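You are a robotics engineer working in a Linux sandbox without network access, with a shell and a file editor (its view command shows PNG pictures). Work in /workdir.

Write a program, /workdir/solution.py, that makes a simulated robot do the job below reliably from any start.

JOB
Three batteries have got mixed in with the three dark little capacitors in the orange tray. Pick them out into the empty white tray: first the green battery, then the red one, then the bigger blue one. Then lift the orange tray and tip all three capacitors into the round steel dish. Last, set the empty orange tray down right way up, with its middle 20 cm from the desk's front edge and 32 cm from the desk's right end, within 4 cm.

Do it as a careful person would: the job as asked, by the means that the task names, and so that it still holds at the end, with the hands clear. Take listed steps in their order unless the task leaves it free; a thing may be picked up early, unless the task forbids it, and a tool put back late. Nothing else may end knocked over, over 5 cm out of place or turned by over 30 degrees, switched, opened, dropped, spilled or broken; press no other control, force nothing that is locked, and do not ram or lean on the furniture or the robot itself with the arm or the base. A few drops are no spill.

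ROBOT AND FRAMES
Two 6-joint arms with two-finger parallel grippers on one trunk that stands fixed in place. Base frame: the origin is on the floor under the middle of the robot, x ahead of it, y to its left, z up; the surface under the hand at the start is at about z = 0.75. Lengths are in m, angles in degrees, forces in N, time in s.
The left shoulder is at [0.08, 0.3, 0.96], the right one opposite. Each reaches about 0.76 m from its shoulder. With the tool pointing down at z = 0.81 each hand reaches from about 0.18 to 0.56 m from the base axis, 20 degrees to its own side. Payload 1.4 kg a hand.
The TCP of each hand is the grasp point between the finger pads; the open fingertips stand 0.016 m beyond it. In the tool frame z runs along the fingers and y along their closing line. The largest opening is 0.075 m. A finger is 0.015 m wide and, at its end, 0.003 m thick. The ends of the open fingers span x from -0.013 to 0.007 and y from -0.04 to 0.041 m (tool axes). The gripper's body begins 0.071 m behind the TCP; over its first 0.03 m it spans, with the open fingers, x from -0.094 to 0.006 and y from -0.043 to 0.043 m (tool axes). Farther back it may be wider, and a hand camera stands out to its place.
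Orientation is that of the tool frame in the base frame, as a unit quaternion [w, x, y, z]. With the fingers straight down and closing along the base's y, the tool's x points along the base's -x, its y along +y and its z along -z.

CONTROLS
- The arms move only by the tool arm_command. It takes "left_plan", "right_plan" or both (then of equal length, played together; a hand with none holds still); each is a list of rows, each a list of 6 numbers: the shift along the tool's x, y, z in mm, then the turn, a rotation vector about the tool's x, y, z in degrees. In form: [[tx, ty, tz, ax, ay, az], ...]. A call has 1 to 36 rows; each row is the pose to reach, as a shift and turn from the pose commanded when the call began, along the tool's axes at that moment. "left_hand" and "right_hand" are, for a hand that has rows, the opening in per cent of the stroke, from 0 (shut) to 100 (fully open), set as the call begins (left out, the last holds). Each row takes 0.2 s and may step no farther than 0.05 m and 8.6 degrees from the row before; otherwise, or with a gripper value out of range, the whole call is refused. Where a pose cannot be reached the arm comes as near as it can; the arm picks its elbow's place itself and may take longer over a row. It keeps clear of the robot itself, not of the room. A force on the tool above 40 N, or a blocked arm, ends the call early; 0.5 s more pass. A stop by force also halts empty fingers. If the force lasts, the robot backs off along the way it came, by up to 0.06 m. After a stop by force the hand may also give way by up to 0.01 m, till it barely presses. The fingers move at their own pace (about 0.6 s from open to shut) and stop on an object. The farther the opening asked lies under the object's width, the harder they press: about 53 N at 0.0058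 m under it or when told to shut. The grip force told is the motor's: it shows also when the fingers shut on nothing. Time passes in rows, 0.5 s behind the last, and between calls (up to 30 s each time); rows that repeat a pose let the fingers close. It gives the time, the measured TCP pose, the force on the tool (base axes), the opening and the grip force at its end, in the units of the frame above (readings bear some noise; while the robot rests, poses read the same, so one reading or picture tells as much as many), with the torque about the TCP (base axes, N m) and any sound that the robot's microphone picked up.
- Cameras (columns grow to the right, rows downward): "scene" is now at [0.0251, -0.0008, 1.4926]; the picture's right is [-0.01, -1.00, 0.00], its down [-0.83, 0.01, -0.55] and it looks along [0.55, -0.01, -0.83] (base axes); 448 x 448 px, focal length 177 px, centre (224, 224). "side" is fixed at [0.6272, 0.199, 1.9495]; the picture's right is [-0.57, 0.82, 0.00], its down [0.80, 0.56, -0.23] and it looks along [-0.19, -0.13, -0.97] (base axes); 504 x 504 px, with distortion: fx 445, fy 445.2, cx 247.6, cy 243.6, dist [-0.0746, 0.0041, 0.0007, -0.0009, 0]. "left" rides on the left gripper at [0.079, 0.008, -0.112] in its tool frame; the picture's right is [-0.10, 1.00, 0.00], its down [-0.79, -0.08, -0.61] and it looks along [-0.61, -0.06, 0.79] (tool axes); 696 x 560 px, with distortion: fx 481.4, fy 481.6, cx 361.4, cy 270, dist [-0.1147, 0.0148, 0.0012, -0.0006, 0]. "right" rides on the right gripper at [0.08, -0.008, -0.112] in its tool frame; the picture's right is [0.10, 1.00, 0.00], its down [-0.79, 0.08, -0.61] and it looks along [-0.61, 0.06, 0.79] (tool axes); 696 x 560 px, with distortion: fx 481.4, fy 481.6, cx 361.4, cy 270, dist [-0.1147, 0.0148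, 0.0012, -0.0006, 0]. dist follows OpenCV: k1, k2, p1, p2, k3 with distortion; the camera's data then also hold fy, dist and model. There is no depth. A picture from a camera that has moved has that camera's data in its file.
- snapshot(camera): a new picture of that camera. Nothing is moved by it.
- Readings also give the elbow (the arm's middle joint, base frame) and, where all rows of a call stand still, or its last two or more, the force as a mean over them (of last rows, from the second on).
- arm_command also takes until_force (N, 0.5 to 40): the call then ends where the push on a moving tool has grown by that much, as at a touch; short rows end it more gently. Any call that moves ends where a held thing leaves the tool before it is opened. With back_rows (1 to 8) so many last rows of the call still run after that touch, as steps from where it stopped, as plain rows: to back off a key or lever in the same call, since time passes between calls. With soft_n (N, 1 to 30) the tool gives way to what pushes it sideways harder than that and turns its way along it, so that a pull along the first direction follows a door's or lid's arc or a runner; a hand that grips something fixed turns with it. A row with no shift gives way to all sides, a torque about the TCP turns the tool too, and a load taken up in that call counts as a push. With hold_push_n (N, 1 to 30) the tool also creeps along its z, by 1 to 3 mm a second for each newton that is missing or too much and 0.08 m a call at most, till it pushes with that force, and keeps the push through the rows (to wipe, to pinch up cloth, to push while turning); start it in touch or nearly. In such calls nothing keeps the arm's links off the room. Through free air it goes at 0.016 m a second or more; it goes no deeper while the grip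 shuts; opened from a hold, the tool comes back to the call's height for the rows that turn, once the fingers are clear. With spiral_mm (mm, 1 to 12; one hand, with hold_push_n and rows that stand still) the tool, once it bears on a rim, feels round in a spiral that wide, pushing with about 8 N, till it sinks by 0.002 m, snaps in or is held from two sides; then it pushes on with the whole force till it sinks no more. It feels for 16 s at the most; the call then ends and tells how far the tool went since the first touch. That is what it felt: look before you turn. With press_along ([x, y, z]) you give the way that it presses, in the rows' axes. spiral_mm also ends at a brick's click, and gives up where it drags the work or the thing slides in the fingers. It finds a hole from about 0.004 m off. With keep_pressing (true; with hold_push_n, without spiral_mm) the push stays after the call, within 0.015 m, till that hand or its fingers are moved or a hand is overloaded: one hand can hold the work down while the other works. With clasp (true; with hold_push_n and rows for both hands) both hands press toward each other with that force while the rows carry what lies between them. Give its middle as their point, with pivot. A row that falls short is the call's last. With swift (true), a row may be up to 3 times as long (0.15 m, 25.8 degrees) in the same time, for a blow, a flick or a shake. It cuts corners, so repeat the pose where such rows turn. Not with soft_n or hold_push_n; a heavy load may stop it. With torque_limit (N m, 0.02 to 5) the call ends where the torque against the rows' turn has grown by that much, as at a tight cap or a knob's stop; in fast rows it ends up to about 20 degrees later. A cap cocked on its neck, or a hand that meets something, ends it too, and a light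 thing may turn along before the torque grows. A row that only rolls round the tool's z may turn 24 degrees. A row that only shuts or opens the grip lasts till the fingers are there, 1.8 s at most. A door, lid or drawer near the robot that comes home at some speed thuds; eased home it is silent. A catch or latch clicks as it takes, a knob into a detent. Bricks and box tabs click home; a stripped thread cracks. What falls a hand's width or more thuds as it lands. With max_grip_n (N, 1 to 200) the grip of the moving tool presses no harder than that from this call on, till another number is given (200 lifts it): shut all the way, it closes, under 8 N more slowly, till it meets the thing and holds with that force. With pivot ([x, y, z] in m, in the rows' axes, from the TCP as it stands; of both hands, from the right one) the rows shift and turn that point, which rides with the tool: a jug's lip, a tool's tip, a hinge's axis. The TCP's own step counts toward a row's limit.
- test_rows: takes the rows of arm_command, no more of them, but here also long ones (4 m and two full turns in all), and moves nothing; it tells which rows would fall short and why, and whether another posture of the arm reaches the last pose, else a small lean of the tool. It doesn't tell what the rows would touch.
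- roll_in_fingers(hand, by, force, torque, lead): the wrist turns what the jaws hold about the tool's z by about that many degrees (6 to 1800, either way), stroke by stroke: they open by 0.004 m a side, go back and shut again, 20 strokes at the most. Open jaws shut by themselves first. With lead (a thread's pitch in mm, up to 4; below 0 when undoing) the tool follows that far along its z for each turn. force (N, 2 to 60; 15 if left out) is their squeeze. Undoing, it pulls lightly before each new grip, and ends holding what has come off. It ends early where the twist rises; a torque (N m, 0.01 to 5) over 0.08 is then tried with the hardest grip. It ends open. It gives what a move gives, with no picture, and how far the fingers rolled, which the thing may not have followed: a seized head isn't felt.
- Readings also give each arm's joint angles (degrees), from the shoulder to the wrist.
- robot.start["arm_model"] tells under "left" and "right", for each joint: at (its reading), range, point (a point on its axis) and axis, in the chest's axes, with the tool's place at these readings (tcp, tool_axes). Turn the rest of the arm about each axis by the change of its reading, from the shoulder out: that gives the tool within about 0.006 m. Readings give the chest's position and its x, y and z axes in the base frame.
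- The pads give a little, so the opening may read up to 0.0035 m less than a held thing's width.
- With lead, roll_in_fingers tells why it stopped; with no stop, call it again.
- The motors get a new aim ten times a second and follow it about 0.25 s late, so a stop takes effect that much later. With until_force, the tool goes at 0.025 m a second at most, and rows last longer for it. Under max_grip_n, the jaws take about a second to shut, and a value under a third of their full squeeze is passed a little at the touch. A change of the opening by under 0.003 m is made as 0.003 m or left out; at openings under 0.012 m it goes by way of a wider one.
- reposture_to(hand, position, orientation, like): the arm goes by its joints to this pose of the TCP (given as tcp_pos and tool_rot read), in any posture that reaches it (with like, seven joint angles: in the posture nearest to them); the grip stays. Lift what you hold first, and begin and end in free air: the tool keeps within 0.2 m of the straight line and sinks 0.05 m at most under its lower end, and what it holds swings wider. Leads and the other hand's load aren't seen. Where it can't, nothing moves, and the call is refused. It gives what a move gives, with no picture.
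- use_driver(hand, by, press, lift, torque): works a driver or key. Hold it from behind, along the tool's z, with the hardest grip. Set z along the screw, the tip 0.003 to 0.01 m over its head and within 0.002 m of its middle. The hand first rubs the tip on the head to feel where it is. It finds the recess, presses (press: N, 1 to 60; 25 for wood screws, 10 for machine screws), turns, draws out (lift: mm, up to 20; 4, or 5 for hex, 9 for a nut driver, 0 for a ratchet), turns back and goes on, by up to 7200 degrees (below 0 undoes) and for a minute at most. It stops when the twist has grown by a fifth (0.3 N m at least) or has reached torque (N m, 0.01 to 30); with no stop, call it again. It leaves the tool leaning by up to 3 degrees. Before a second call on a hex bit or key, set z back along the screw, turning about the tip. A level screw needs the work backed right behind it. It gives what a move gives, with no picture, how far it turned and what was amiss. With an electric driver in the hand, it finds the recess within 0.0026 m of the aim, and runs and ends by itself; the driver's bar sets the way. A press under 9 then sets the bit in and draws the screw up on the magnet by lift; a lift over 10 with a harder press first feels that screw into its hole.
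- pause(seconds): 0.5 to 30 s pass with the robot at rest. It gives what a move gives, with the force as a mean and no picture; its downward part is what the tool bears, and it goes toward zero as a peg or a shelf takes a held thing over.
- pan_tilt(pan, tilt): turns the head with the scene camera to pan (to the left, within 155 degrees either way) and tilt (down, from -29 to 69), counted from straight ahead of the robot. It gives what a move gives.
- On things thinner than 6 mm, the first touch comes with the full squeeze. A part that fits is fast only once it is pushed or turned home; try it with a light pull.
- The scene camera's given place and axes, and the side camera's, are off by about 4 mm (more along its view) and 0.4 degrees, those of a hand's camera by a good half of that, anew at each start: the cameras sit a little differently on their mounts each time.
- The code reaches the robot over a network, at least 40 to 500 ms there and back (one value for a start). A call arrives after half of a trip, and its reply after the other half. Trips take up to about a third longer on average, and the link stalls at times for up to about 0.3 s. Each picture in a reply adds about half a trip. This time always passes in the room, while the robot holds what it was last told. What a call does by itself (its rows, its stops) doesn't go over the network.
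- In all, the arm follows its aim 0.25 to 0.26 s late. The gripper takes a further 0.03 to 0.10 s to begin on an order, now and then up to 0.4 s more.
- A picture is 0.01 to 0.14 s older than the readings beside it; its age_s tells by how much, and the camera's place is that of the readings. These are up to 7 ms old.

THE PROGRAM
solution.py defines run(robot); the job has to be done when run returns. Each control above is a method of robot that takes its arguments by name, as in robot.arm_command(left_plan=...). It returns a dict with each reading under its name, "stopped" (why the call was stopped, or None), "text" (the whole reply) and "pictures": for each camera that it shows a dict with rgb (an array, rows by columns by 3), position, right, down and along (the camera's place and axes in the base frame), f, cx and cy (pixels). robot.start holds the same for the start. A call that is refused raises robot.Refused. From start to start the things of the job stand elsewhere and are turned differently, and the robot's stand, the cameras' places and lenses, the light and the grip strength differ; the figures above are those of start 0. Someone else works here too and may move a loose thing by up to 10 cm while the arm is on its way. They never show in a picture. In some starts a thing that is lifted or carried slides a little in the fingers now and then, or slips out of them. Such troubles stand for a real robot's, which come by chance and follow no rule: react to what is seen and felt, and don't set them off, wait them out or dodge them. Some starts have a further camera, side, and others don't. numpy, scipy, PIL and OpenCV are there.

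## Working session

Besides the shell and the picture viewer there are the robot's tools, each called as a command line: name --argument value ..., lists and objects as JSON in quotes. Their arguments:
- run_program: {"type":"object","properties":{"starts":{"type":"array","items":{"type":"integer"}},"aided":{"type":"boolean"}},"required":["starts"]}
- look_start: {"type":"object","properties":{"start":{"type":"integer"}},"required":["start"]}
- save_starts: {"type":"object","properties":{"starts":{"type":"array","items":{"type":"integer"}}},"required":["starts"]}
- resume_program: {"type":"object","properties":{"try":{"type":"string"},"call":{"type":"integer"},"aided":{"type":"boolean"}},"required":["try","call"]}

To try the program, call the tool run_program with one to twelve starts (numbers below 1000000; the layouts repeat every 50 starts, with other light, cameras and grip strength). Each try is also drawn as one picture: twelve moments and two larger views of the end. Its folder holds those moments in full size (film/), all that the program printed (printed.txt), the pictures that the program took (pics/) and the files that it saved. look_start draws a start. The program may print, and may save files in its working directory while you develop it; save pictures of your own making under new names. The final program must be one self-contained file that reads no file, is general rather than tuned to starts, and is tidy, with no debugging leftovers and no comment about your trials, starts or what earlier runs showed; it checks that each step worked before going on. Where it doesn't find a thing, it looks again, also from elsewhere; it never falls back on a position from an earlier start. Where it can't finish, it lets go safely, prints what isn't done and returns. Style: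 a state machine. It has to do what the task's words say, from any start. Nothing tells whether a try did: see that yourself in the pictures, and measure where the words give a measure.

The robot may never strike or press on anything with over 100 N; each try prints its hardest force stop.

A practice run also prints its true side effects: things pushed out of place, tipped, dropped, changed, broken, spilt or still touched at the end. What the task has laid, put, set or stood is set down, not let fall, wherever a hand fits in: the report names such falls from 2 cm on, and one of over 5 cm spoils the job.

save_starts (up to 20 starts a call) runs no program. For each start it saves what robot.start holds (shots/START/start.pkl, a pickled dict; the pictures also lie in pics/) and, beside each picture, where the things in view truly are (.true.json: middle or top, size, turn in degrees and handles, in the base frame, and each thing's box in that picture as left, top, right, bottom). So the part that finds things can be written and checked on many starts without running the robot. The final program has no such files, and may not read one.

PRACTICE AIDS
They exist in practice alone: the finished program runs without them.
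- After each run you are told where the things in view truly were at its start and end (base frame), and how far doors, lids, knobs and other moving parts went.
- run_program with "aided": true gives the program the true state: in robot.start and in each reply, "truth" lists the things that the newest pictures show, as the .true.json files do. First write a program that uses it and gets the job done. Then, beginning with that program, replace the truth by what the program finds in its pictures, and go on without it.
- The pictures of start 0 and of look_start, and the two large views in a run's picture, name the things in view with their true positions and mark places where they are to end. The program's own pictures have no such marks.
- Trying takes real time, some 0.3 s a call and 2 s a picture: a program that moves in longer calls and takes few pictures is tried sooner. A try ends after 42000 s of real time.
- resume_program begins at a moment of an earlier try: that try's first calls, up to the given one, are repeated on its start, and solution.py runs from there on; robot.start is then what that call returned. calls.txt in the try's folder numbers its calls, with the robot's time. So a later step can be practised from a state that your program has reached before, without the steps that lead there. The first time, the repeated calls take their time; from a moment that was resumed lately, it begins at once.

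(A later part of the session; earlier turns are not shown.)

```bash
cd /workdir && cat src/p3*.py src/p4*.py
```

```text
# ---------------------------------------------------------------- finding the small things and the desk

PATCH = np.stack(np.meshgrid(np.arange(-45, 46), np.arange(-45, 46), 0, indexing="ij"), -1)[:, :, 0] / 1000


def part_colour(view, part):
    if part is GREEN:
        mask = (view.red < -0.3) & (view.blue < 0.25)
    elif part is RED:
        mask = (view.red > 0.45) & (view.red + view.blue > 0.68) & (abs(view.blue - 0.1) < 0.3)
    elif part is BLUE:
        mask = (view.blue > 0.55) & (view.red < 0.1)
    else:
        return opened(~view.wood, 2)
    return opened(mask & (view.light > 0.05), 1)


def bare_floor(view, vessel):
    """Where the picture has the colour of a vessel's floor, or of the desk and the trays on it."""
    if vessel is None:
        return view.wood | view.colour_of(ORANGE) | view.colour_of(WHITE)
    return view.red - view.blue > 0.1 if vessel is ORANGE else view.colour_of(vessel)


def match_cylinder(evidence, part):
    """The level pose in a patch, with x along the part, at which the part covers the most evidence."""
    def match(yaw):
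        along, across, _ = np.moveaxis(PATCH[15:-15, 15:-15] @ turn((0, 0, yaw)), -1, 0)
        shape = np.maximum(1 - (across / (0.65 * part.diameter)) ** 2, 0)
        shape *= np.clip((part.length / 2 - abs(along)) * 1000, 0, 1)
        scores = cv2.filter2D(evidence, -1, shape / shape.sum(), borderType=cv2.BORDER_CONSTANT)
        return scores.max(), yaw, scores.argmax()

    rough = max(match(yaw) for yaw in range(0, 180, 10))[1]
    _, yaw, cell = max(match(yaw) for yaw in range(rough - 6, rough + 7))
    return pose(PATCH.reshape(-1, 3)[cell], turn((0, 0, yaw)))


def find_part(view, part, drift, room):
    """The level frame under the lying part, with x along it, or None."""
    own = part_colour(view, part) & view.free
    own = cv2.morphologyEx(own.astype(np.uint8), cv2.MORPH_CLOSE, disc(5)) > 0
    others = np.any([part_colour(view, other) for other in BATTERIES], axis=0)
    found = []
    for blob in blobs(grown(own, 4), 250)[:10]:
        place = view.on_plane(pixels_of(blob), drift, DESK_Z + 0.008).mean(0)
        holder, floor = room.holder_of(place), room.floor_at(place)
        in_tray = holder in (ORANGE, WHITE) and part is not CAPACITOR
        if not in_tray and not room.is_bare(place, 0.0):
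            continue
        place[2] = floor + 0.7 * part.diameter
        pixels = view.project(apply(drift, PATCH + place))
        coloured = view.sample(own & blob, pixels)
        bare = view.sample(bare_floor(view, holder) | others, pixels)
        frame = match_cylinder(np.where(coloured, 1.0, (0.4 - bare) * view.sample(view.free, pixels)), part)
        along, across, _ = np.moveaxis(abs(apply(inv(frame), PATCH)), -1, 0)
        inside = (along < part.length / 2) & (across < part.diameter / 2)
        around = (along > part.length / 2 + 0.008) | (across > part.diameter / 2 + 0.005)
        near = (along < part.length / 2 + 0.016) & (across < part.diameter / 2 + 0.013)
        score = (coloured[inside].sum() - 2 * coloured[around].sum()) / inside.sum()
        if score > 0.3 and (in_tray or bare[around & near].mean() > 0.7):
            found.append((in_tray + score, shifted(frame, *place[:2], floor)))
    return max(found, key=lambda entry: entry[0])[1] if found else None


def shows_in_hand(view, part, hold):
    """Whether the part's colour shows where the fingers should be holding it."""
    body = np.vstack([part.outline + (0, 0, z) for z in (0, part.diameter)])
    place = view.region(apply(view.tool @ inv(hold), body))
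    dbg("   in hand", part_colour(view, part)[place].mean().round(2))  #D
    return part_colour(view, part)[place].mean() > 0.04


def tray_contents(view, sighting):
    """Level points on whatever lies in the orange tray."""
    opening = view.region(apply(sighting.frame, ORANGE.ring(ORANGE.height, 0.002)))
    things = opened(opening & view.free & (~bare_floor(view, ORANGE) | part_colour(view, RED)), 1)
    if not things.any():
        return np.empty((0, 3))
    return view.on_plane(pixels_of(things), sighting.drift, DESK_Z + TRAY_FLOOR + 0.007)


MAP_X, MAP_Y, MAP_CELL = 0.1, -0.9, 0.004
MAP_POINTS = np.stack(np.meshgrid(MAP_X + MAP_CELL * np.arange(280), MAP_Y + MAP_CELL * np.arange(450), DESK_Z,
                                  indexing="ij"), -1)[:, :, 0]


def from_above(view, image):
    """An image of the view, spread out over the map of the desk's plane."""
    pixels = view.project(MAP_POINTS).astype(np.float32)
    return cv2.remap(image.astype(np.float32), pixels[..., 0], pixels[..., 1], cv2.INTER_LINEAR)


def straightest_line(along, across, slopes):
    """The slope and offset of the line that most of the points lie on, and how many do."""
    def support(slope):
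        offsets = across - slope * along
        close = abs(offsets[:, None] - offsets) < 0.005
        best = close[close.sum(1).argmax()]
        return best.sum(), -offsets[best].std(), slope, offsets[best].mean()
    count, _, slope, offset = max(support(slope) for slope in slopes)
    return slope, offset, count


def find_desk(view):
    """The frame at the desk's front right corner: x goes inward, y along the front edge. Or None."""
    bright = (from_above(view, view.light) > 0.6) & (from_above(view, view.wood | view.glare) > 0.5)
    tops = blobs(opened(bright, 1), 10000)
    if not tops:
        return None
    top = tops[0]
    columns = np.flatnonzero(top.sum(0) > 20)[15:200]
    front = MAP_X + MAP_CELL * (top[:, columns].argmax(0) - 0.5)
    slope, offset, on_front = straightest_line(MAP_Y + MAP_CELL * columns, front, np.arange(-0.4, 0.4, 0.005))
    frame = on_desk(offset, 0, -np.degrees(np.arctan(slope)))
    rows = np.flatnonzero(top.sum(1) > 20)[5:130]
    ends = apply(inv(frame), MAP_POINTS[rows, top[rows].argmax(1)])
    ends = ends[ends[:, 1] < np.percentile(ends[:, 1], 10) + 0.015]
    if on_front < 50 or len(ends) < 30:
        return None
    return frame @ pose((0, np.median(ends[:, 1]) - MAP_CELL / 2, 0))


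class Room:
    """What is known of the desk and of what stands on it."""
    WORK_DEPTH = 0.31
    CLUTTER_HEIGHT = 0.03
    TRUNK_FRONT = 0.08

    def __init__(self, view, desk):
        self.desk = desk
        self.places = {}     # the best known frame of each vessel that stands on the desk
        self.from_head = {}  # its frame as the head camera last saw it
        self.update(view)
        behind = apply(inv(desk), MAP_POINTS)[..., 0] > 0.24
        taken = behind & (from_above(view, view.wood & (view.light > 0.45) | view.glare) < 0.5)
        taken &= from_above(view, grown(self.covered(view), 3)) < 0.5
        dark = opened(taken & (from_above(view, view.light) < 0.38), 12)
        dark &= apply(inv(desk), MAP_POINTS)[..., 1] > 0.1
        self.to_clutter = ndimage.distance_transform_edt(~opened(taken, 1)) * MAP_CELL
        self.to_tall = ndimage.distance_transform_edt(~dark) * MAP_CELL - 0.012 if dark.any() else np.ones(dark.shape)

    def update(self, view, vessels=(ORANGE, WHITE, DISH)):
        """Notes where the head camera sees the vessels. Tells whether it sees them all."""
        seen = 0
        view.free &= view.region(apply(self.desk, list(itertools.product((0.006, 0.5), (0, 1.3), (0,)))))
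        for vessel in vessels:
            sighting = find_vessel(view, vessel)
            if sighting and self.depth(sighting.level[:3, 3]) < self.WORK_DEPTH + 0.05 * (vessel in self.from_head):
                seen += 1
                self.from_head[vessel] = sighting.level
                if vessel not in self.places or norm((sighting.level - self.places[vessel])[:2, 3]) > 0.025:
                    self.places[vessel] = sighting.level
        return seen == len(vessels)

    def covered(self, view):
        """The part of a head camera's picture that the vessels cover."""
        mask = np.zeros_like(view.free)
        for vessel, frame in self.from_head.items():
            mask |= view.region(apply(frame, np.vstack([vessel.ring(0), vessel.ring(vessel.height)])))
        return mask

    def desk_in_dish(self, view):
        """The share of the dish's known place in which the head camera sees bare desk."""
        inside = view.region(apply(self.places[DISH], DISH.ring(DISH.height, 0.012)))
        desk = view.wood & (view.light > 0.5) & (view.blue < 0.1) & (view.red < 0.1)
        dbg("   dish wood", opened(desk, 1)[inside].mean().round(3))  #D
        return opened(desk, 1)[inside].mean()

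    def specks(self, view):
        """The places of small dark things that the head camera sees on the open desk, the largest first."""
        around = cv2.morphologyEx(view.light, cv2.MORPH_CLOSE, disc(3))
        mask = (around > 0.6) & (view.light < 0.8 * around) & ~grown(self.covered(view), 2)
        places = [view.on_plane(pixels_of(blob), np.eye(4), DESK_Z).mean(0) for blob in blobs(mask, 1)]
        return [place for place in places if self.is_bare(place, 0.012) and self.depth(place) > 0.01 and abs(place[1]) < 0.55]

    @property
    def goal(self):
        return self.desk @ pose((GOAL_FROM_FRONT, GOAL_FROM_RIGHT, 0))

    def without(self, vessel):
        room = copy.copy(self)
        room.places = {other: frame for other, frame in self.places.items() if other is not vessel}
        return room

    def depth(self, place):
        """How far a place is from the desk's front edge; infinite if it is off the desk's working part."""
        depth, along, _ = apply(inv(self.desk), place)
        return depth if depth > 0 and 0.1 < along < 1.25 else np.inf

    def holder_of(self, place):
        """The vessel that a place lies in, or None."""
        for vessel, frame in self.places.items():
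            if vessel.gap(apply(inv(frame), (place[0], place[1], DESK_Z))) < 0:
                return vessel
        return None

    def is_bare(self, place, margin):
        """Whether a place is on the desk's working part, clear of what is known to stand there."""
        clearance = self.clearance(np.array([(*place[:2], DESK_Z)]), desk=False)[0]
        return self.depth(place) < self.WORK_DEPTH and clearance > margin

    def walls(self):
        """Points along the vessels' walls; the dish's high wall needs a wider berth."""
        return np.vstack([apply(frame, along_sides(vessel.ring(0, inset))) for vessel, frame in self.places.items()
                          for inset in ((-0.008,) if vessel is DISH else (0, TRAY_WALL))])

    def floor_at(self, place):
        return DESK_Z + (TRAY_FLOOR if self.holder_of(place) else 0.0)

    def clearance(self, points, ignore=(), desk=True):
        """The distance of points from the desk and the things on it."""
        height = points[..., 2] - DESK_Z
        cells = np.moveaxis((points[..., :2] - (MAP_X, MAP_Y)) / MAP_CELL, -1, 0)

        def beside_and_over(beside, over):
            return np.hypot(np.maximum(beside, 0), np.maximum(over, 0)) + np.minimum(np.maximum(beside, over), 0)

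        gaps = [points[..., 0] - self.TRUNK_FRONT, ndimage.map_coordinates(self.to_tall, cells, order=0, mode="nearest"),
                beside_and_over(ndimage.map_coordinates(self.to_clutter, cells, order=0, mode="nearest"),
                                height - self.CLUTTER_HEIGHT)]
        if desk:
            gaps.append(beside_and_over(-apply(inv(self.desk), points)[..., 0], height))
        gaps += [beside_and_over(vessel.gap(apply(inv(frame), points)), height - vessel.height)
                 for vessel, frame in self.places.items() if vessel not in ignore]
        return np.min(gaps, axis=0)


# ---------------------------------------------------------------- the arms

HAND_BALLS = np.array(  # x, y, z and radius in the tool frame: the camera and the gripper's body
    [(0.082, 0, -0.115, 0.022), (0.04, 0, -0.125, 0.012)]
    + [(x, y, -0.081, 0.010) for x in (-0.086, -0.044, -0.002) for y in (-0.04, 0, 0.04)]
    + [(-0.044, 0, -0.12, 0.045), (-0.044, 0, -0.17, 0.04)])
WRIST_BALLS = np.array([(-0.06, 0, 0, 0.038), (0, 0, -0.07, 0.045)])  # the motors, in the frame of the wrist link
TIP_BALLS = np.array([(0, y, z, r) for y in (-0.018, 0.018) for z, r in ((0.008, 0.008), (-0.03, 0.02))]
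                     + [(-0.04, y, -0.045, 0.015) for y in (-0.012, 0.012)])


class Linkage:
    """An arm's kinematics. Its joints: swing, shoulder, elbow, wrist pitch, wrist yaw, roll."""

    def __init__(self, start, side):
        model = start["arm_model"][side]
        points = np.array(model["point"]) @ np.array(start["chest axes"]) + start["chest position"]
        tcp = np.array(model["tcp"]) @ np.array(start["chest axes"]) + start["chest position"]
        tool = np.array(model["tool_axes"]) @ np.array(start["chest axes"])
        self.foot = np.array((*points[0, :2], points[1, 2]))
        self.shoulder_offset = norm(points[1] - self.foot)
        self.upper, self.fore = norm(points[3] - points[1]), norm(points[4] - points[3])
        cross = points[6] + tool[2] * ((points[5] - points[6]) @ tool[2])
        self.wrist = norm(cross - points[4])
        self.cross = tool @ (cross - tcp)
        bend = np.arccos((points[3] - points[1]) @ (points[4] - points[3]) / self.upper / self.fore)
        self.elbow_zero = model["at"][3] - np.degrees(bend)
        ranges = np.array(model["range"], float)
        self.limits = np.array([(-100, 100), ranges[1], (self.elbow_zero + 15, ranges[3, 1]), ranges[4],
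                                ranges[5] - ranges[5].mean(), ranges[6]])

    def wrist_link(self, tools):
        """The swing and the pitch (radians) of the wrist link for tool poses, and its frames where the axes cross."""
        cross, z = tools[..., :3, 3] + tools[..., :3, :3] @ self.cross, tools[..., :3, 2]
        swing = np.arctan2(cross[..., 1] - self.foot[1], cross[..., 0] - self.foot[0])
        pitch = np.arctan2(-z[..., 0] * np.cos(swing) - z[..., 1] * np.sin(swing), -z[..., 2]) + np.pi
        sideways = np.stack([-np.sin(swing), np.cos(swing), 0 * swing], -1)
        along = np.stack([np.sin(pitch) * np.cos(swing), np.sin(pitch) * np.sin(swing), np.cos(pitch)], -1)
        return swing, pitch, np.stack([np.cross(sideways, along), sideways, along, cross], -1)

    def joints(self, tools):
        """The joint angles for tool poses; out of reach, the elbow's falls under its limit."""
        swing, pitch, links = self.wrist_link(tools)
        unrolled, sideways, cross = links[..., 0], links[..., 1], links[..., 3] - self.foot
        x, z = tools[..., :3, 0], tools[..., :3, 2]
        roll = np.arctan2((x * np.cross(z, unrolled)).sum(-1), (x * unrolled).sum(-1))
        out = norm(cross[..., :2], axis=-1) - self.shoulder_offset - self.wrist * np.sin(pitch)
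        up = cross[..., 2] - self.wrist * np.cos(pitch)
        cosine = (out ** 2 + up ** 2 - self.upper ** 2 - self.fore ** 2) / (2 * self.upper * self.fore)
        bend = np.arccos(np.clip(cosine, -1, 1)) - np.maximum(cosine - 1, 0)
        shoulder = np.arctan2(out, up) - np.arctan2(self.fore * np.sin(bend), self.upper + self.fore * np.cos(bend))
        yaw = np.arcsin(np.clip((z * sideways).sum(-1), -1, 1))
        angles = np.degrees(np.stack([swing, shoulder, bend, pitch - shoulder - bend, yaw, roll], -1))
        return angles + (0, 0, self.elbow_zero, -self.elbow_zero, 0, 0)

    def tool(self, joints):
        swing, shoulder, elbow, pitch, yaw, roll = joints
        frame = pose(self.foot, turn((0, 0, swing))) @ pose((self.shoulder_offset, 0, 0))
        for angle, length in ((shoulder, self.upper), (elbow - self.elbow_zero, self.fore),
                              (pitch + self.elbow_zero, self.wrist)):
            frame = frame @ pose(rotation=turn((0, angle, 0))) @ pose((0, 0, length))
        return frame @ pose(rotation=turn((-yaw, 0, 0)) @ turn((0, 0, roll))) @ pose(-self.cross)

    def margin(self, tools):
        """How many degrees the tightest joint has left."""
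        joints = self.joints(tools)
        return np.minimum(joints - self.limits[:, 0], self.limits[:, 1] - joints).min(-1)

    def clearance(self, room, tools, balls=HAND_BALLS):
        """The room that is left round the wrist and round balls that ride with the tool."""
        return np.minimum(room_for(room, tools, balls), room_for(room, self.wrist_link(tools)[2], WRIST_BALLS))

    def raised(self, tool, height):
        """A higher pose, drawn toward the shoulder where the arm cannot go straight up."""
        inward = -heading(bearing(tool[:3, 3] - self.foot))
        ends = np.array([shifted(tool, *inward[:2] * height * part, height) for part in (0, 0.25, 0.5, 1)])
        return ends[np.minimum(self.margin(ends), 3).argmax()]


def balls_at(frames, balls):
    return np.swapaxes(frames[..., :3, :3] @ balls[:, :3].T + frames[..., :3, 3:], -1, -2)


def room_for(room, frames, balls, **options):
    """The clearance of the balls in each of the frames."""
    return (room.clearance(balls_at(frames, balls), **options) - balls[:, 3]).min(-1)


def ease(linkage, room, tools):
    """How comfortable tool poses are: 1 is ample for both joints and clearance, under 0 is impossible."""
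    return np.minimum(linkage.margin(tools) / 12, linkage.clearance(room, tools) / 0.02)


def grip_pose(point, yaw, lean):
    """The hand with its fingertips standing on a point."""
    tool = hand_pose((0, 0, 0), yaw, lean)
    lowest = apply(tool, ((0.006, 0, 0.016), (-0.010, 0, 0.016)))[:, 2].min()
    middle = apply(tool, (-0.002, 0, 0.012))
    return shifted(tool, point[0] - middle[0], point[1] - middle[1], point[2] - lowest)


DETOURS = np.array(list(itertools.product(np.arange(0, 0.19, 0.015), np.arange(0, 0.13, 0.02))))  # up, inward


def cheapest_chain(first, links):
    """The cost and the columns of the cheapest way through rows; a link gives the costs [to, from] of a row."""
    total, steps = first, []
    for link in links:
        options = total + link
        steps.append(options.argmin(1))
        total = options.min(1)
    columns = [total.argmin()]
    for step in reversed(steps):
        columns.insert(0, step[columns[0]])
    return total.min(), columns


def plan_route(linkage, room, start, end, balls, wanted):
    """A way between tool poses that bulges up and toward the shoulder to keep the wanted clearance, or None."""
    straight = [start] + between(start, end, 0.015, 5)
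    by_joints = [linkage.tool(angles) for angles in np.linspace(*linkage.joints(np.array([start, end])), len(straight))]
    jump = 1e9 * (abs(DETOURS[:, None] - DETOURS).max(-1) > 0.021)
    ends_only = 1e9 * DETOURS.any(1)
    best = (1e3, None)
    for line in (straight, by_joints):
        line = np.array([start] * 10 + line[1:-1] + [end] * 10)
        inward = linkage.foot[:2] - line[:, :2, 3]
        tools = np.repeat(line[:, None], len(DETOURS), 1)
        tools[..., :2, 3] += (inward / norm(inward, axis=1, keepdims=True))[:, None] * DETOURS[:, 1:]
        tools[..., 2, 3] += DETOURS[:, 0]
        clear, margin = linkage.clearance(room, tools, balls), linkage.margin(tools)
        barred = (clear < min(0.006, clear[[0, -1], 0].min() - 0.003)) | (margin < min(2, margin[[0, -1], 0].min() - 1))
        toll = 1 + 60 * np.maximum(1 - clear / wanted, 0) ** 2 + 15 * np.maximum(1 - margin / 12, 0) ** 2 + 1e6 * barred
        links = []
        for row in range(1, len(line)):
            swing = norm(turn_vector(line[row - 1, :3, :3].T @ line[row, :3, :3])) * 0.002
            length = np.hypot(norm(tools[row, :, None, :3, 3] - tools[row - 1, :, :3, 3], axis=-1), swing)
            links.append(length * (toll[row][:, None] + toll[row - 1]) / 2 + jump)
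        links[-1] += ends_only[:, None]
        cost, columns = cheapest_chain(ends_only, links)
        if cost < 0.8 * best[0]:
            best = (cost, tools[np.arange(len(line)), columns])
    return best[1]


def paced(poses, step, sweep):
    """Poses along a chain of poses, evenly spaced by step or sweep at the most, without its first."""
    fine = [poses[0]]
    for tool in poses[1:]:
        fine += between(fine[-1], tool, step / 5, sweep / 5)
    gone = np.cumsum([max(norm((after - before)[:3, 3]) / step, norm(turn_vector(inv(before) @ after)) / sweep)
                      for before, after in zip(fine, fine[1:])])
    marks = np.linspace(0, gone[-1], int(np.ceil(gone[-1])) + 1)[1:-1]
    return [fine[1 + abs(gone - mark).argmin()] for mark in marks] + [poses[-1]]
```

```bash
cd /workdir && cat src/p5*.py src/p6*.py
```

```text
# ---------------------------------------------------------------- planning with a small part

FINGER_REACH, FINGER_THICKNESS = 0.015, 0.004  # of the piece of a finger that is low enough to meet things
RELEASE = 0.012  # the fingers open by this much to let go


def plan_pinch(part, frame, obstacles):
    """Where the fingers have most room beside a lying part: the point between them, their opening, what is spare."""
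    local = apply(inv(frame), obstacles)
    choices = []
    for along in np.array((0, 0.15, -0.15, 0.3, -0.3)) * part.length:
        beside = local[abs(local[:, 0] - along) < FINGER_REACH, 1]
        gaps = np.array([np.min(side * beside[side * beside > 0], initial=1.0) for side in (1, -1)]) - part.diameter / 2
        spare = np.clip((gaps - FINGER_THICKNESS) / 2, -0.002, 0.008)
        choices.append((spare.min() - 0.15 * abs(along), along, *spare))
    _, along, left, right = max(choices)
    return (along, (left - right) / 2, 0), part.diameter + left + right, min(left, right)


def slot_choices(room, part, hold, obstacles):
    """Tool poses that lay the held part in its tray, and their costs: free room counts most, then a tidy row."""
    fingers = rectangle(FINGER_REACH, (part.diameter + RELEASE) / 2 + FINGER_THICKNESS) + (hold[0, 3], 0, 0)
    footprint = np.vstack([part.outline, fingers])
    choices = np.array(list(itertools.product(np.arange(-3, 4) * 0.01, np.arange(-4, 5) * 0.011, range(-90, 91, 15))))
    middle = room.places[part.home][:3, 3] + (0, 0, TRAY_FLOOR)
    slots = np.array([pose(middle + (x, y, 0), turn((0, 0, yaw))) for x, y, yaw in choices])
    free = cKDTree(obstacles[:, :2]).query(balls_at(slots, footprint)[..., :2])[0].min(-1)
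    in_row = (-0.01, {GREEN: 0.033, BLUE: -0.033}.get(part, 0.0))
    costs = norm(choices[:, :2] - in_row, axis=1) * 8 + abs(choices[:, 2]) / 150 - np.minimum(free, 0.008) * 250
    return slots @ hold, costs


# ---------------------------------------------------------------- planning with the tray

TRAY_BALLS = np.array([(x, y, z, 0.0) for z in (0, ORANGE.height)
                       for x in np.linspace(-1, 1, 5) * ORANGE.half_x for y in np.linspace(-1, 1, 7) * ORANGE.half_y
                       if abs(x) == ORANGE.half_x or abs(y) == ORANGE.half_y])
POUR_ANGLES = np.array((80, 90, 100, 108, 115, 120, 125))
SURE_ANGLES = 5  # so many of them have to be reached
POUR_YAWS = np.arange(0, 360, 7.5)


def wall_grips(leans, offsets):
    """Poses in the tray's frame in which the fingers pinch one of its walls, clear of the corners."""
    grips = []
    for lean, offset, yaw, side in itertools.product(leans, offsets, (0, 90, 180, 270), (1, -1)):
        along, across = (ORANGE.half_x, ORANGE.half_y)[::1 if yaw % 180 == 0 else -1]
        if offset + 0.018 + 0.016 * np.tan(np.radians(32 - lean)) < along and -offset + 0.028 < along:
            point = heading(yaw) * offset + heading(yaw + 90) * side * (across - TRAY_WALL / 2)
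            grips.append(grip_pose((*point[:2], TRAY_FLOOR), yaw, lean))
    return np.array(grips)


def tray_load(hold):
    """Balls in the tool frame that cover the held tray."""
    return np.c_[apply(inv(hold), TRAY_BALLS[:, :3]), TRAY_BALLS[:, 3]]


def ease_to_take(linkage, room, tools):
    """How comfortable it is to be at tool poses with open fingers, and to go straight up from them."""
    fingers = 0.8 + room_for(room, tools, TIP_BALLS, desk=False) / 0.012
    return np.min([ease(linkage, room, tools), fingers, linkage.margin(shifted(tools, z=0.05)) / 12], axis=0)


def tipped_trays(dish, corner, slant):
    """Tray poses by angle and yaw that pour over a corner, slant degrees away from over the short wall."""
    lip = np.array((corner[0] * (ORANGE.half_x - 0.005), corner[1] * (ORANGE.half_y - 0.005), ORANGE.height))
    way = np.array((corner[0] * np.sin(np.radians(slant)), corner[1] * np.cos(np.radians(slant)), 0))
    upright = turn((0, 0, -bearing(way)))
    aside = np.clip((upright @ lip)[1], -0.008, 0.008)
    trays = []
    for angle in POUR_ANGLES:
        rotation = turn((0, angle, 0)) @ upright
        place = (-0.008, aside, DISH.height + np.interp(angle, (80, 100), (0.025, 0.010)))
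        trays.append(pose(place - rotation @ lip, rotation))
    return np.array([on_desk(*dish[:2], yaw) for yaw in POUR_YAWS])[None] @ np.array(trays)[:, None]


def easiest_tipping(linkage, room, hold, trays):
    """The easiest way through the tipped trays: the comfort and the tray's pose at each angle."""
    tools = trays @ hold
    comfort = np.minimum(ease(linkage, room, tools), room_for(room, trays, TRAY_BALLS, ignore=(DISH,)) / 0.015)
    cost = np.exp(-3 * np.clip(comfort, -3, 1.5))
    cost[SURE_ANGLES:] = np.minimum(cost[SURE_ANGLES:], 0.8) / 4
    joints = linkage.joints(tools)
    swerve = abs(wrap(POUR_YAWS[:, None] - POUR_YAWS))
    links = [cost[row][:, None] + (abs(joints[row][:, None] - joints[row - 1]).max(-1) / 50) ** 4
             + swerve * 0.003 + 1e6 * (swerve > 16) for row in range(1, len(cost))]
    columns = cheapest_chain(cost[0], links)[1]
    rows = np.arange(len(cost))
    return comfort[rows, columns], trays[rows, columns]


def plan_pour(linkage, room, hold):
    """How well the tray can be tipped into the dish when held so, and the tool's poses for it."""
    best = (-1.0, [])
    corners = sorted(itertools.product((1, -1), (1, -1)), key=lambda corner: -corner[0] * hold[0, 3])
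    for slant, corner in itertools.product((20, 70), corners):
        trays = tipped_trays(room.places[DISH][:2, 3], corner, slant)
        if linkage.margin(trays[:SURE_ANGLES] @ hold).max(1).min() < 2:
            continue
        comfort, trays = easiest_tipping(linkage, room, hold, trays)
        reached = np.cumprod(comfort > 0.15).sum()
        worth = min(comfort[:SURE_ANGLES].min(), 0.8) * (1 if slant == 20 else 0.5)
        if worth > best[0] and reached >= SURE_ANGLES:
            best = (worth, list(trays[:reached] @ hold))
        if worth > 0.5:
            break
    return best


def spot_comfort(room, spots):
    """How well the tray can stand at level poses."""
    rims = balls_at(spots, TRAY_BALLS[:len(TRAY_BALLS) // 2])
    from_edge = apply(inv(room.desk), rims)[..., 0].min(-1)
    return np.minimum(room.clearance(rims, desk=False).min(-1), from_edge) / 0.02


def plan_put_away(linkage, room, hold):
    """How well the tray, held so, can be put at its goal, and its pose there."""
    nudges = [(0, 0)] + [heading(yaw)[:2] * reach for reach in (0.008, 0.015, 0.022) for yaw in range(0, 360, 45)]
    choices = np.array([(*nudge, yaw) for nudge in nudges for yaw in range(0, 360, 15)])
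    spots = np.array([room.goal @ pose((x, y, 0), turn((0, 0, yaw))) for x, y, yaw in choices])
    comfort = np.minimum(ease_to_take(linkage, room, spots @ hold), spot_comfort(room, spots))
    worth = np.minimum(comfort, 1) - norm(choices[:, :2], axis=1) * 20 - abs(wrap(choices[:, 2], 180)) / 300
    worth[comfort < 0.2] = -1
    return worth.max(), spots[worth.argmax()]


def free_spots(linkage, room, hold):
    """Level poses at which the tray, held so, can be set down, and the comfort of each."""
    spots = np.array([room.desk @ pose((depth, along, 0)) for depth in np.arange(0.07, 0.27, 0.02)
                      for along in np.arange(0.2, 1.0, 0.02)])
    spots = spots[room.clearance(spots[:, :3, 3], desk=False) > ORANGE.half_x + 0.01]
    spots = (spots[:, None] @ np.array([pose(rotation=turn((0, 0, yaw))) for yaw in range(0, 360, 15)])).reshape(-1, 4, 4)
    spots = spots[linkage.margin(spots @ hold) > 3]
    comfort = np.minimum(ease_to_take(linkage, room, spots @ hold), spot_comfort(room, spots))
    return spots[comfort > 0.2], comfort[comfort > 0.2]


@dataclass
class Purpose:
    """What the tray is taken for: the grips to choose from, what judges them, and the worth that is good enough."""
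    grips: np.ndarray
    plan: object
    enough: float

    def best_grip(self, linkage, room, contents):
        """The worth of the first good grip on the standing tray, or else of the best, and that grip."""
        tools, around = room.places[ORANGE] @ self.grips, room.without(ORANGE)
        comforts = ease_to_take(linkage, around, tools)
        if len(contents):
            crowded = cKDTree(contents[:, :2]).query(tools[:, :2, 3] + 0.012 * tools[:, :2, 2])[0] < 0.02
            comforts[crowded] = np.minimum(comforts[crowded], 0.2)
        best = (-1.0, None)
        for grip, comfort in zip(self.grips, comforts):
            if comfort > max(best[0], 0.15):
                worth = min(comfort, self.plan(linkage, around, grip)[0])
                if worth > best[0]:
                    best = (worth, grip)
                if worth > self.enough:
                    break
        return best

    def stopover(self, giver, takers, room, hold):
        """Where an arm can set the tray down so that it can be taken again for this purpose."""
        spots, comfort = free_spots(giver, room, hold)
        if not len(spots):
            raise Trouble("there is no room to set the tray down")
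        onward = np.full(len(spots), -1.0)
        for taker, grip in itertools.product(takers, self.grips):
            tools = spots @ grip
            near = taker.margin(tools) > 3
            if near.any():
                worth = np.minimum(ease_to_take(taker, room, tools[near]), 2 * self.plan(taker, room, grip)[0] + 0.3)
                onward[near] = np.maximum(onward[near], worth)
        worth = np.minimum(np.minimum(comfort, onward), 1.8) + 0.05 * np.minimum(comfort, 2)
        return spots[(worth - 0.2 * norm(spots[:, :2, 3] - room.goal[:2, 3], axis=1)).argmax()]


POURING = Purpose(wall_grips((-30, -20, 40), (0.015, 0.0, -0.025)), plan_pour, 0.6)
PUTTING_AWAY = Purpose(wall_grips((20, 35, 0, -20), (0.0, -0.025, 0.025)), plan_put_away, 0.95)
SHIFTING = Purpose(PUTTING_AWAY.grips, lambda *_: (1.0, None), 0.95)


# ---------------------------------------------------------------- driving an arm

class Arm:
    """Moves one arm. aim is the pose last commanded; the soft joints leave the tool a little off it."""
    STROKE, MOST_ROWS = 0.075, 36

    def __init__(self, robot, side):
        self.robot, self.side, self.reply = robot, side, robot.start
        self.linkage = Linkage(robot.start, side)
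        self.aim = self.tool
        self.errors = np.zeros(3)  # the hand's tilt and height errors in the last good sighting
        self.contrast, self.mount = 0.15, np.zeros(3)
        self.calibrate(robot.start["pictures"][side])
        outward = 1 if side == "left" else -1
        self.rest = hand_pose((0.22, 0.46 * outward, 0.94), 40 * outward, 0)

    @property
    def tool(self):
        w, x, y, z = self.reply[self.side + "_tool_rot"]
        return pose(self.reply[self.side + "_tcp_pos"], Rotation.from_quat((x, y, z, w)).as_matrix())

    @property
    def opening(self):
        return self.reply[self.side + "_grip_width"]

    @property
    def lag(self):
        """How far the tool is above its aim."""
        return self.tool[2, 3] - self.aim[2, 3]

    @property
    def drift(self):
        return drift_about(self.tool[:3, 3], *self.errors)

    def calibrate(self, picture):
        """Keeps the camera's mounting error from the picture that shows the open fingertips best."""
        if self.opening > 0.07:
            contrast, mount = find_mount(View(picture, self.tool, self.opening), self.opening)
            if contrast > self.contrast:
                self.contrast, self.mount = contrast, mount

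    def look(self):
        picture = self.robot.snapshot(camera=self.side)["pictures"][self.side]
        self.calibrate(picture)
        return View(picture, self.tool, self.opening, self.mount)

    def command(self, poses, opening=None):
        """One call, with a pose to each row."""
        steps = [inv(self.aim) @ tool for tool in poses]
        order = {self.side + "_plan": [np.r_[1000 * step[:3, 3], turn_vector(step)].tolist() for step in steps]}
        if opening is not None:
            order[self.side + "_hand"] = float(np.clip(100 * opening / self.STROKE, 0, 100))
        self.reply = self.robot.arm_command(**order)
        self.aim = poses[-1]
        dbg_move(self, len(poses))  #D
        if self.reply["stopped"]:
            self.aim = self.tool
            raise Trouble(f"the {self.side} arm was stopped: {self.reply['stopped']}")

    def follow(self, poses, opening=None):
        """Goes through poses, and back the way it came if something holds it back."""
        for first in range(0, len(poses), self.MOST_ROWS):
            start, part = self.aim, poses[first:first + self.MOST_ROWS]
            self.command(part, opening)
            if norm((self.tool - self.aim)[:2, 3]) > 0.03 or not same_pose(self.aim, self.tool, 0.05, 15):
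                self.command([*part[-2::-1], start])
                raise Trouble(f"the {self.side} arm was held back")

    def move(self, *targets, step=0.03, sweep=6.5, opening=None):
        """Goes straight from target to target and comes to rest."""
        self.follow(paced([self.aim, *targets], step, sweep) + [targets[-1]], opening)

    def set_fingers(self, opening):
        self.follow([self.aim] * 4, opening)

    def rise(self, height):
        self.move(self.linkage.raised(self.aim, height), step=0.015)

    def corrected(self, target, height):
        """The aim, at a height over a target, that puts the tool over it if the arm goes on trailing as it does."""
        aside = (target + self.aim - self.tool)[:2, 3]
        return pose((*aside, target[2, 3] + height), self.aim[:3, :3] @ self.tool[:3, :3].T @ target[:3, :3])

    def touch_down(self, target, tolerance=0.004, opening=None):
        """Comes straight down on a level pose, bears on it lightly and eases off. Tells how far above it is."""
        target = self.drift @ target
        self.move(shifted(target, z=max(self.aim[2, 3] - target[2, 3], 0.02)), shifted(target, z=0.015),
                  step=0.008, opening=opening)
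        for _ in range(6):
            if norm((self.tool - target)[:2, 3]) < tolerance:
                break
            self.move(self.corrected(target, 0.015))
        trailing = np.clip(self.lag, 0.005, 0.009)
        aim = self.corrected(target, -trailing)
        for depth in (0.005, 0.010, 0.015):
            self.move(shifted(aim, z=-depth), step=0.006)
            if self.lag > trailing + 0.003:
                break
        height = self.tool[2, 3] - target[2, 3]
        dbg("   miss", (self.tool - target)[:3, 3] * 1e3)  #D
        self.follow([shifted(self.aim, z=self.lag + 0.002)] * 2)
        return height

    def come_free(self):
        """Lifts the fingertips just off what they stand on, so that they do not drag it as they shut."""
        height = self.tool[2, 3] + 0.001
        while self.tool[2, 3] < height and self.lag > -0.02:
            self.follow([shifted(self.aim, z=0.002)] * 2)

    def travel(self, room, target, load=TIP_BALLS, wanted=0.045, **options):
        """Goes to a level pose clear of everything; load is balls that cover what is at the fingers."""
        rise = self.errors[2]
        route = plan_route(self.linkage, room, shifted(self.aim, z=-rise), target, np.vstack([HAND_BALLS, load]), wanted)
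        if route is None:
            raise Trouble(f"the {self.side} arm finds no clear way")
        self.move(*shifted(route, z=rise), **options)

    def park(self, room):
        if room is None:
            self.move(self.rest)
        elif not same_pose(self.aim, self.rest, 0.03, 5):
            self.travel(room, self.rest, step=0.04)

    def easiest(self, room, tools, costs):
        """The most comfortable of some tool poses, each less its cost and the turn that it takes to get there."""
        tools = np.array(tools)
        comfort = ease(self.linkage, room, tools)
        if comfort.max() < 0.1:
            raise Trouble(f"the {self.side} arm cannot get there")
        turns = np.degrees(Rotation.from_matrix(self.aim[:3, :3].T @ tools[:, :3, :3]).magnitude())
        return tools[np.where(comfort < 0.1, -np.inf, np.minimum(comfort, 1) - costs - turns / 500).argmax()]

    def look_at(self, room, place, yaw=None, lean=15, distance=1.0, opening=STROKE):
        """Takes a picture with a place of the desk just beyond the fingers."""
        yaw = bearing(place - self.linkage.foot) / 2 if yaw is None else yaw
        choices = np.array(list(itertools.product(np.arange(-90, 91, 15), range(-30, 41, 10))))
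        tools = [hand_pose(place, yaw + swerve, slope) @ pose(np.array((0.035 - slope / 3000, 0, -0.13)) * distance)
                 for swerve, slope in choices]
        costs = abs(choices[:, 0]) / 200 + abs(choices[:, 1] - lean) / 60
        self.travel(room, self.easiest(room, tools, costs), opening=opening)
        return self.look()
```

```bash
cd /workdir && cat -n src/p7*.py
```

```text
     1	
     2	
     3	# ---------------------------------------------------------------- the job
     4	
     5	class Job:
     6	    """The state machine. Each state does one step, checks it and returns the next state, or raises Trouble."""
     7	    HEAD_POSES = ((-20, 60), (20, 60), (0, 48), (0, 57))
     8	    MOST_POURS = 4
     9	
    10	    def __init__(self, robot):
    11	        self.robot = robot
    12	        self.left, self.right = Arm(robot, "left"), Arm(robot, "right")
    13	        self.arm = self.left
    14	        self.room = None
    15	        self.specks = []                   # small things that the head camera saw on the desk
    16	        self.lying = {}                    # where each part was last seen
    17	        self.contents = np.empty((0, 3))   # points on what was last seen in the orange tray
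    18	        self.waiting = set(BATTERIES)      # the parts that are not known to be in their tray
    19	        self.part = None                   # the one of them whose turn it is
    20	        self.load = None                   # what the hand holds,
    21	        self.hold = None                   # the tool's pose in the frame of that,
    22	        self.taken_at = None               # and the tool's pose when it was taken
    23	        self.pours = 0
    24	        self.emptied = self.leftovers = self.desk_searched = self.put_away = False
    25	
    26	    # ------------------------------------------------------------ looking
    27	
    28	    def head_view(self):
    29	        return View(self.robot.snapshot(camera="scene")["pictures"]["scene"])
    30	
    31	    def sight(self, view, vessel):
    32	        """Notes where a hand's picture shows a vessel. Tells whether it shows that surely."""
    33	        arm, places = self.arm, self.room.places
    34	        sighting = find_vessel(view, vessel, places[vessel], arm.errors)
    35	        dbg_sight(self, vessel, sighting)  #D
    36	        if sighting is None:
    37	            return False
    38	        half_turn = abs(wrap(yaw_of(sighting.level) - yaw_of(places[vessel]))) > 90
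    39	        places[vessel] = sighting.level @ pose(rotation=turn((0, 0, 180 * half_turn)))
    40	        if sighting.doubt > 0.005:
    41	            return False
    42	        if sighting.score > 0.85:
    43	            arm.errors = sighting.errors
    44	        if vessel is ORANGE:
    45	            self.contents = tray_contents(view, sighting)
    46	        return True
    47	
    48	    def inspect(self, vessel, yaw=None, lean=15):
    49	        """Looks at a vessel with the hand's camera, again from elsewhere till it is seen well."""
    50	        for distance, slope in ((1.0, lean), (1.5, lean), (1.0, lean), (1.3, 15 - lean)):
    51	            view = self.arm.look_at(self.room, self.room.places[vessel][:3, 3], yaw, slope, distance,
    52	                                    None if self.load else Arm.STROKE)
    53	            if self.sight(view, vessel):
    54	                return view
    55	        raise Trouble(f"the {vessel.name} is not found")
    56	
    57	    def note_parts(self, view, parts=BATTERIES):
    58	        """Notes where a hand's picture shows parts, and which of them are in their tray. Gives those it shows."""
    59	        seen = []
    60	        for part in parts:
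    61	            frame = None if part is self.load else find_part(view, part, self.arm.drift, self.room)
    62	            if frame is not None:
    63	                seen.append(part)
    64	                self.lying[part] = frame
    65	                at_home = self.room.holder_of(frame[:3, 3]) is part.home
    66	                self.waiting = self.waiting - {part} if at_home else self.waiting | {part}
    67	        dbg_parts(self, seen)  #D
    68	        return seen
    69	
    70	    def views_of_specks(self):
    71	        for place in self.specks[:6]:
    72	            try:
    73	                yield self.arm.look_at(self.room, place)
    74	            except Trouble as trouble:
    75	                print("A speck on the desk is passed over:", trouble)
    76	
    77	    def views_of_everywhere(self):
    78	        """Pictures of all the places where a small part may lie, the likeliest first."""
    79	        room, arm = self.room, self.arm
    80	        if self.part in self.lying and room.holder_of(self.lying[self.part][:3, 3]) is None:
    81	            yield arm.look_at(room, self.lying[self.part][:3, 3])
    82	        yield self.inspect(ORANGE)
    83	        yield from self.views_of_specks()
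    84	        yield self.inspect(WHITE)
    85	        for vessel, yaw in itertools.product((ORANGE, WHITE, DISH), (-70, 50)):
    86	            yield arm.look_at(room, room.places[vessel][:3, 3], yaw, -10, 1.4)
    87	
    88	    def obstacles(self):
    89	        """Points that the fingers and the part whose turn it is have to keep off."""
    90	        contents = self.contents
    91	        if self.load is None:
    92	            own = abs(apply(inv(self.lying[self.part]), contents))
    93	            contents = contents[(own[:, 0] > self.part.length / 2 + 0.01) | (own[:, 1] > self.part.diameter / 2 + 0.004)]
    94	        others = [apply(frame, part.outline) for part, frame in self.lying.items() if part is not self.part]
    95	        return np.vstack([self.room.walls(), contents, *others])
    96	
    97	    # ------------------------------------------------------------ moving
    98	
    99	    def use(self, arm):
   100	        if arm is not self.arm:
   101	            self.arm.park(self.room)
   102	        self.arm = arm
   103	
   104	    def hover(self, plan, look, height, **options):
   105	        """Goes over a planned tool pose, looks and plans again until the pose stays as it is. Gives that pose."""
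   106	        target = plan()
   107	        for _ in range(4):
   108	            self.arm.travel(self.room, shifted(target, z=height), **options)
   109	            seen = look(self.arm.look())
   110	            before, target = target, plan()
   111	            if seen and same_pose(before, target, 0.016, 20):
   112	                return target
   113	        raise Trouble("the place for the hand does not stay put")
   114	
   115	    def let_go(self, target):
   116	        """Sets the load down with the tool at a pose below it, opens and rises."""
   117	        self.arm.touch_down(target)
   118	        self.load = None
   119	        self.arm.set_fingers(self.arm.opening + RELEASE)
   120	        self.arm.rise(0.05)
   121	
   122	    def holds(self, thing):
   123	        return 0.0006 < self.arm.opening < 0.005 if thing is ORANGE else thing.fits(self.arm.opening)
   124	
   125	    def check_held_tray(self):
   126	        """Measures how the tray sits in the fingers now."""
   127	        hold = find_held_tray(self.arm.look(), self.hold)
   128	        if hold is None:
   129	            raise Trouble("the orange tray is not seen in the hand")
   130	        self.hold = hold
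   131	
   132	    @property
   133	    def purpose(self):
   134	        return PUTTING_AWAY if self.emptied else POURING
   135	
   136	    # ------------------------------------------------------------ states
   137	
   138	    def survey(self):
   139	        """With the arms out of the way, the head finds the desk, the trays and the dish."""
   140	        dbg("SURVEY")  #D
   141	        for arm in (self.left, self.right):
   142	            arm.park(self.room)
   143	        for head_pose in (None, *self.HEAD_POSES):
   144	            if head_pose:
   145	                self.robot.pan_tilt(pan=head_pose[0], tilt=head_pose[1])
   146	            view = self.head_view()
   147	            if self.room is None and (desk := find_desk(view)) is not None:
   148	                self.room = Room(view, desk)
   149	            if self.room and self.room.update(view):
   150	                break
   151	        if self.room is None or len(self.room.places) < 3:
   152	            self.room = self.room if self.taken_at is not None else None
   153	            raise Trouble("the desk, the trays and the dish are not all found")
   154	        self.specks = self.room.specks(view)
   155	        dbg("room", self.room.goal[:2, 3] * 1e3, [p[:2, 3] * 1e3 for p in self.room.places.values()], "specks", np.array(self.specks) * 1e3)  #D
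   156	        return self.choose_step
   157	
   158	    def choose_step(self):
   159	        self.part = next((part for part in (*BATTERIES, CAPACITOR) if part in self.waiting), None)
   160	        if self.part:
   161	            return self.locate_part
   162	        if self.pours and not self.desk_searched:
   163	            return self.search_desk
   164	        return self.check_goal if self.put_away and self.emptied else self.take_tray
   165	
   166	    def locate_part(self):
   167	        part, room = self.part, self.room
   168	        dbg("LOCATE", part.name)  #D
   169	        on_the_right = part is CAPACITOR and self.lying[part][1, 3] + room.places[ORANGE][1, 3] < 0
   170	        self.use(self.right if on_the_right else self.left)
   171	        for view in self.views_of_everywhere():
   172	            if part in self.note_parts(view, {*BATTERIES, part}):
   173	                return self.pick_part if part in self.waiting else self.choose_step
   174	        raise Trouble(f"the {part.name} is not found")
   175	
   176	    def pick_part(self):
   177	        arm, room, part = self.arm, self.room, self.part
   178	        dbg("PICK", part.name)  #D
   179	
   180	        def pinch():
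   181	            return plan_pinch(part, self.lying[part], self.obstacles())
   182	
   183	        def plan():
   184	            choices, point = np.array(list(itertools.product((0, 180), range(0, 41, 5)))), pinch()[0]
   185	            tools = [self.lying[part] @ grip_pose(point, yaw, lean) for yaw, lean in choices]
   186	            return arm.easiest(room, tools, abs(choices[:, 1] - 20) / 60)
   187	
   188	        def look(view):
   189	            holder = room.holder_of(self.lying[part][:3, 3])
   190	            for vessel in (holder,) if holder else (ORANGE, WHITE):
   191	                self.sight(view, vessel)
   192	            if part not in self.note_parts(view, {*BATTERIES, part}):
   193	                raise Trouble(f"the {part.name} is no longer there")
   194	            return True
   195	
   196	        grip = self.hover(plan, look, 0.03, wanted=0.02, opening=0.04)
   197	        _, opening, spare = pinch()
   198	        dbg("   pinch", np.array(pinch()[0]) * 1e3, round(opening * 1e3, 1), round(spare * 1e3, 1))  #D
   199	        if arm.touch_down(grip, np.clip(spare / 2, 0.0008, 0.004), opening) < 0.005:
   200	            arm.come_free()
   201	        arm.set_fingers(0)
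   202	        if not self.holds(part):
   203	            raise Trouble(f"the fingers missed the {part.name}")
   204	        frame = self.lying.pop(part)
   205	        frame = frame @ pose(rotation=turn((0, 0, 180 * (frame[:3, 1] @ grip[:3, 1] < 0))))
   206	        self.load, self.hold, self.taken_at = part, inv(frame) @ grip, grip
   207	        self.hold[1, 3] = 0.0
   208	        arm.rise(0.048)
   209	        if not shows_in_hand(arm.look(), part, self.hold):
   210	            self.let_go(grip)
   211	            raise Trouble(f"the {part.name} is not seen in the hand")
   212	        return self.place_part
   213	
   214	    def place_part(self):
   215	        arm, room, part = self.arm, self.room, self.part
   216	        dbg("PLACE", part.name)  #D
   217	
   218	        def plan():
   219	            return arm.easiest(room, *slot_choices(room, part, self.hold, self.obstacles()))
   220	
   221	        def look(view):
   222	            seen = self.sight(view, part.home)
   223	            self.note_parts(view if seen else self.inspect(part.home))
   224	            return seen
   225	
   226	        self.let_go(self.hover(plan, look, 0.042, wanted=0.022))
   227	        if part is CAPACITOR:
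   228	            self.waiting.remove(part)
   229	            self.emptied = self.desk_searched = False
   230	        elif part not in self.note_parts(arm.look()):
   231	            self.note_parts(self.inspect(WHITE))
   232	        return self.choose_step
   233	
   234	    def choose_grip(self, arms):
   235	        """An arm and its grip for what is to be done with the tray; failing that, for shifting the tray."""
   236	        for purpose in (self.purpose, SHIFTING):
   237	            best = (0.0, None, None)
   238	            for arm in arms:
   239	                worth, grip = purpose.best_grip(arm.linkage, self.room, self.contents)
   240	                dbg("   grip", arm.side, round(worth, 2), grip is not None and (grip[:3, 3] * 1e3, grip[:3, 2] * 10))  #D
   241	                if worth > best[0]:
   242	                    best = (worth, arm, grip)
   243	                if worth > 0.3:
   244	                    break
   245	            if best[1]:
   246	                return best[1:]
   247	        raise Trouble("no hand can take the orange tray")
   248	
   249	    def take_tray(self):
   250	        room = self.room
   251	        dbg("TAKE TRAY")  #D
   252	        self.use(self.choose_grip((self.right, self.left) if self.emptied else (self.left, self.right))[0])
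   253	        arm = self.arm
   254	        if not self.emptied:
   255	            self.inspect(DISH)
   256	        self.inspect(ORANGE)
   257	        grip, place = self.choose_grip([arm])[1], room.places[ORANGE]
   258	
   259	        def look(view):
   260	            seen = self.sight(view, ORANGE)
   261	            if not seen:
   262	                self.inspect(ORANGE)
   263	            if not same_pose(place, room.places[ORANGE], 0.015, 10):
   264	                raise Trouble("the orange tray has been moved")
   265	            return seen
   266	
   267	        target = self.hover(lambda: room.places[ORANGE] @ grip, look, 0.035, opening=0.026)
   268	        if arm.touch_down(target) > 0.008:
   269	            raise Trouble("the fingers do not get over the wall of the orange tray")
   270	        arm.come_free()
   271	        arm.set_fingers(0)
   272	        if not self.holds(ORANGE):
   273	            raise Trouble("the fingers missed the wall of the orange tray")
   274	        self.load, self.hold, self.taken_at, self.put_away = ORANGE, grip, target, False
   275	        del room.places[ORANGE]
   276	        arm.rise(0.05)
   277	        self.check_held_tray()
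   278	        return self.set_tray_down if self.emptied else self.pour
   279	
   280	    def pour(self):
   281	        arm, room = self.arm, self.room
   282	        dbg("POUR")  #D
   283	        view = self.head_view()
   284	        room.update(view, (DISH,))
   285	        bare = room.desk_in_dish(view)
   286	        if bare > 0.2:
   287	            raise Trouble("the steel dish is not where it was")
   288	        worth, tools = plan_pour(arm.linkage, room, self.hold)
   289	        dbg("   pour", round(worth, 2), len(tools))  #D
   290	        if not tools:
   291	            return self.set_tray_down
   292	        arm.travel(room, tools[0], tray_load(self.hold), step=0.015, sweep=4)
   293	        if room.desk_in_dish(self.head_view()) > bare + 0.05:
   294	            arm.travel(room, arm.linkage.raised(self.taken_at, 0.1), tray_load(self.hold), step=0.015, sweep=4)
   295	            return self.pour
   296	        self.pours += 1
   297	        self.desk_searched = False
   298	        arm.move(*tools[1:], step=0.01, sweep=2)
   299	        arm.move(*[tools[-3], tools[-1]] * 2)
   300	        dbg_pour(self)  #D
   301	        arm.move(*[arm.linkage.raised(tool, 0.015) for tool in tools[::-1]])
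   302	        self.emptied = True
   303	        return self.set_tray_down
   304	
   305	    def set_tray_down(self):
   306	        """Sets the tray down at its goal if it is empty and the hand gets there, or else on the way."""
   307	        arm, room = self.arm, self.room
   308	        dbg("SET DOWN")  #D
   309	        worth, spot = plan_put_away(arm.linkage, room, self.hold)
   310	        at_goal = self.emptied and worth > -0.5
   311	        if not at_goal:
   312	            spot = self.purpose.stopover(arm.linkage, (self.left.linkage, self.right.linkage), room, self.hold)
   313	        dbg("   spot", at_goal, spot[:2, 3] * 1e3, round(yaw_of(spot)))  #D
   314	        arm.travel(room, shifted(spot @ self.hold, z=0.035), tray_load(self.hold), step=0.02, sweep=6)
   315	        self.check_held_tray()
   316	        self.let_go(spot @ self.hold)
   317	        room.places[ORANGE], self.put_away = spot, at_goal
   318	        return self.check_tray
   319	
   320	    def check_tray(self):
   321	        """Looks down into the tray for capacitors."""
   322	        dbg("CHECK TRAY")  #D
   323	        self.inspect(ORANGE, bearing(self.arm.aim[:3, 1]) - 90, -20)
   324	        area = len(np.unique((self.contents[:, :2] * 1000).round(), axis=0))
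   325	        dbg("   contents", area)  #D
   326	        self.leftovers = area > 15
   327	        if self.leftovers and self.pours < self.MOST_POURS:
   328	            self.emptied = False
   329	        return self.choose_step
   330	
   331	    def search_desk(self):
   332	        """Looks for capacitors that have missed the dish."""
   333	        dbg("SEARCH")  #D
   334	        self.desk_searched = True
   335	        view = self.arm.look_at(self.room, self.room.places[DISH][:3, 3], lean=-20, distance=1.3)
   336	        self.sight(view, DISH)
   337	        self.note_parts(view, (CAPACITOR,))
   338	        self.survey()
   339	        for view in self.views_of_specks():
   340	            if CAPACITOR in self.note_parts(view, (*BATTERIES, CAPACITOR)):
   341	                break
   342	        return self.choose_step
   343	
   344	    def check_goal(self):
   345	        self.survey()
   346	        miss = (self.room.from_head[ORANGE] - self.room.goal)[:2, 3]
   347	        print("off goal", miss * 1e3)  #D
   348	        self.put_away = norm(miss) < 0.032
   349	        return None if self.put_away else self.choose_step
   350	
   351	    def recover(self):
   352	        """Goes on with what is still in the hand, or else clears the hand and looks round afresh."""
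   353	        dbg("RECOVER")  #D
   354	        if self.load and self.holds(self.load):
   355	            return self.set_tray_down if self.load is ORANGE else self.place_part
   356	        self.load = None
   357	        self.arm.set_fingers(self.arm.opening + RELEASE)
   358	        self.arm.rise(0.05)
   359	        return self.survey
   360	
   361	    def give_up(self):
   362	        """Puts back what is in the hand and clears the hand away."""
   363	        if self.load and self.holds(self.load):
   364	            load = tray_load(self.hold) if self.load is ORANGE else TIP_BALLS
   365	            self.arm.travel(self.room, shifted(self.taken_at, z=0.035), load)
   366	            self.let_go(self.taken_at)
   367	        else:
   368	            self.recover()
   369	        self.arm.park(self.room)
   370	
   371	    def not_done(self):
   372	        steps = [f"putting the {part.name} in the {part.home.name}" for part in (*BATTERIES, CAPACITOR)
   373	                 if part in self.waiting]
   374	        steps += ["tipping the capacitors into the dish"] * (self.leftovers or not self.emptied)
   375	        return steps + ["setting the orange tray down at its place"] * (not self.put_away)
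   376	
   377	
   378	MOST_STEPS, MOST_TROUBLES = 120, 12
   379	
   380	
   381	def run(robot):
   382	    job = Job(robot)
   383	    failures = (Trouble, robot.Refused, ValueError, cv2.error)
   384	    state, troubles = job.survey, 0
   385	    for _ in range(MOST_STEPS):
   386	        try:
   387	            state = state()
   388	        except failures as trouble:
   389	            print("Trouble:", trouble)
   390	            dbg("TROUBLE", repr(trouble), "" if isinstance(trouble, Trouble) else __import__("traceback").format_exc())  #D
   391	            state, troubles = job.recover, troubles + 1
   392	        if state is None or troubles == MOST_TROUBLES:
   393	            break
   394	    if state is not None:
   395	        try:
   396	            job.give_up()
   397	        except failures as trouble:
   398	            print("Trouble while giving up:", trouble)
   399	    print("Not done: " + "; ".join(job.not_done()) if job.not_done() else "The job is done.")
```

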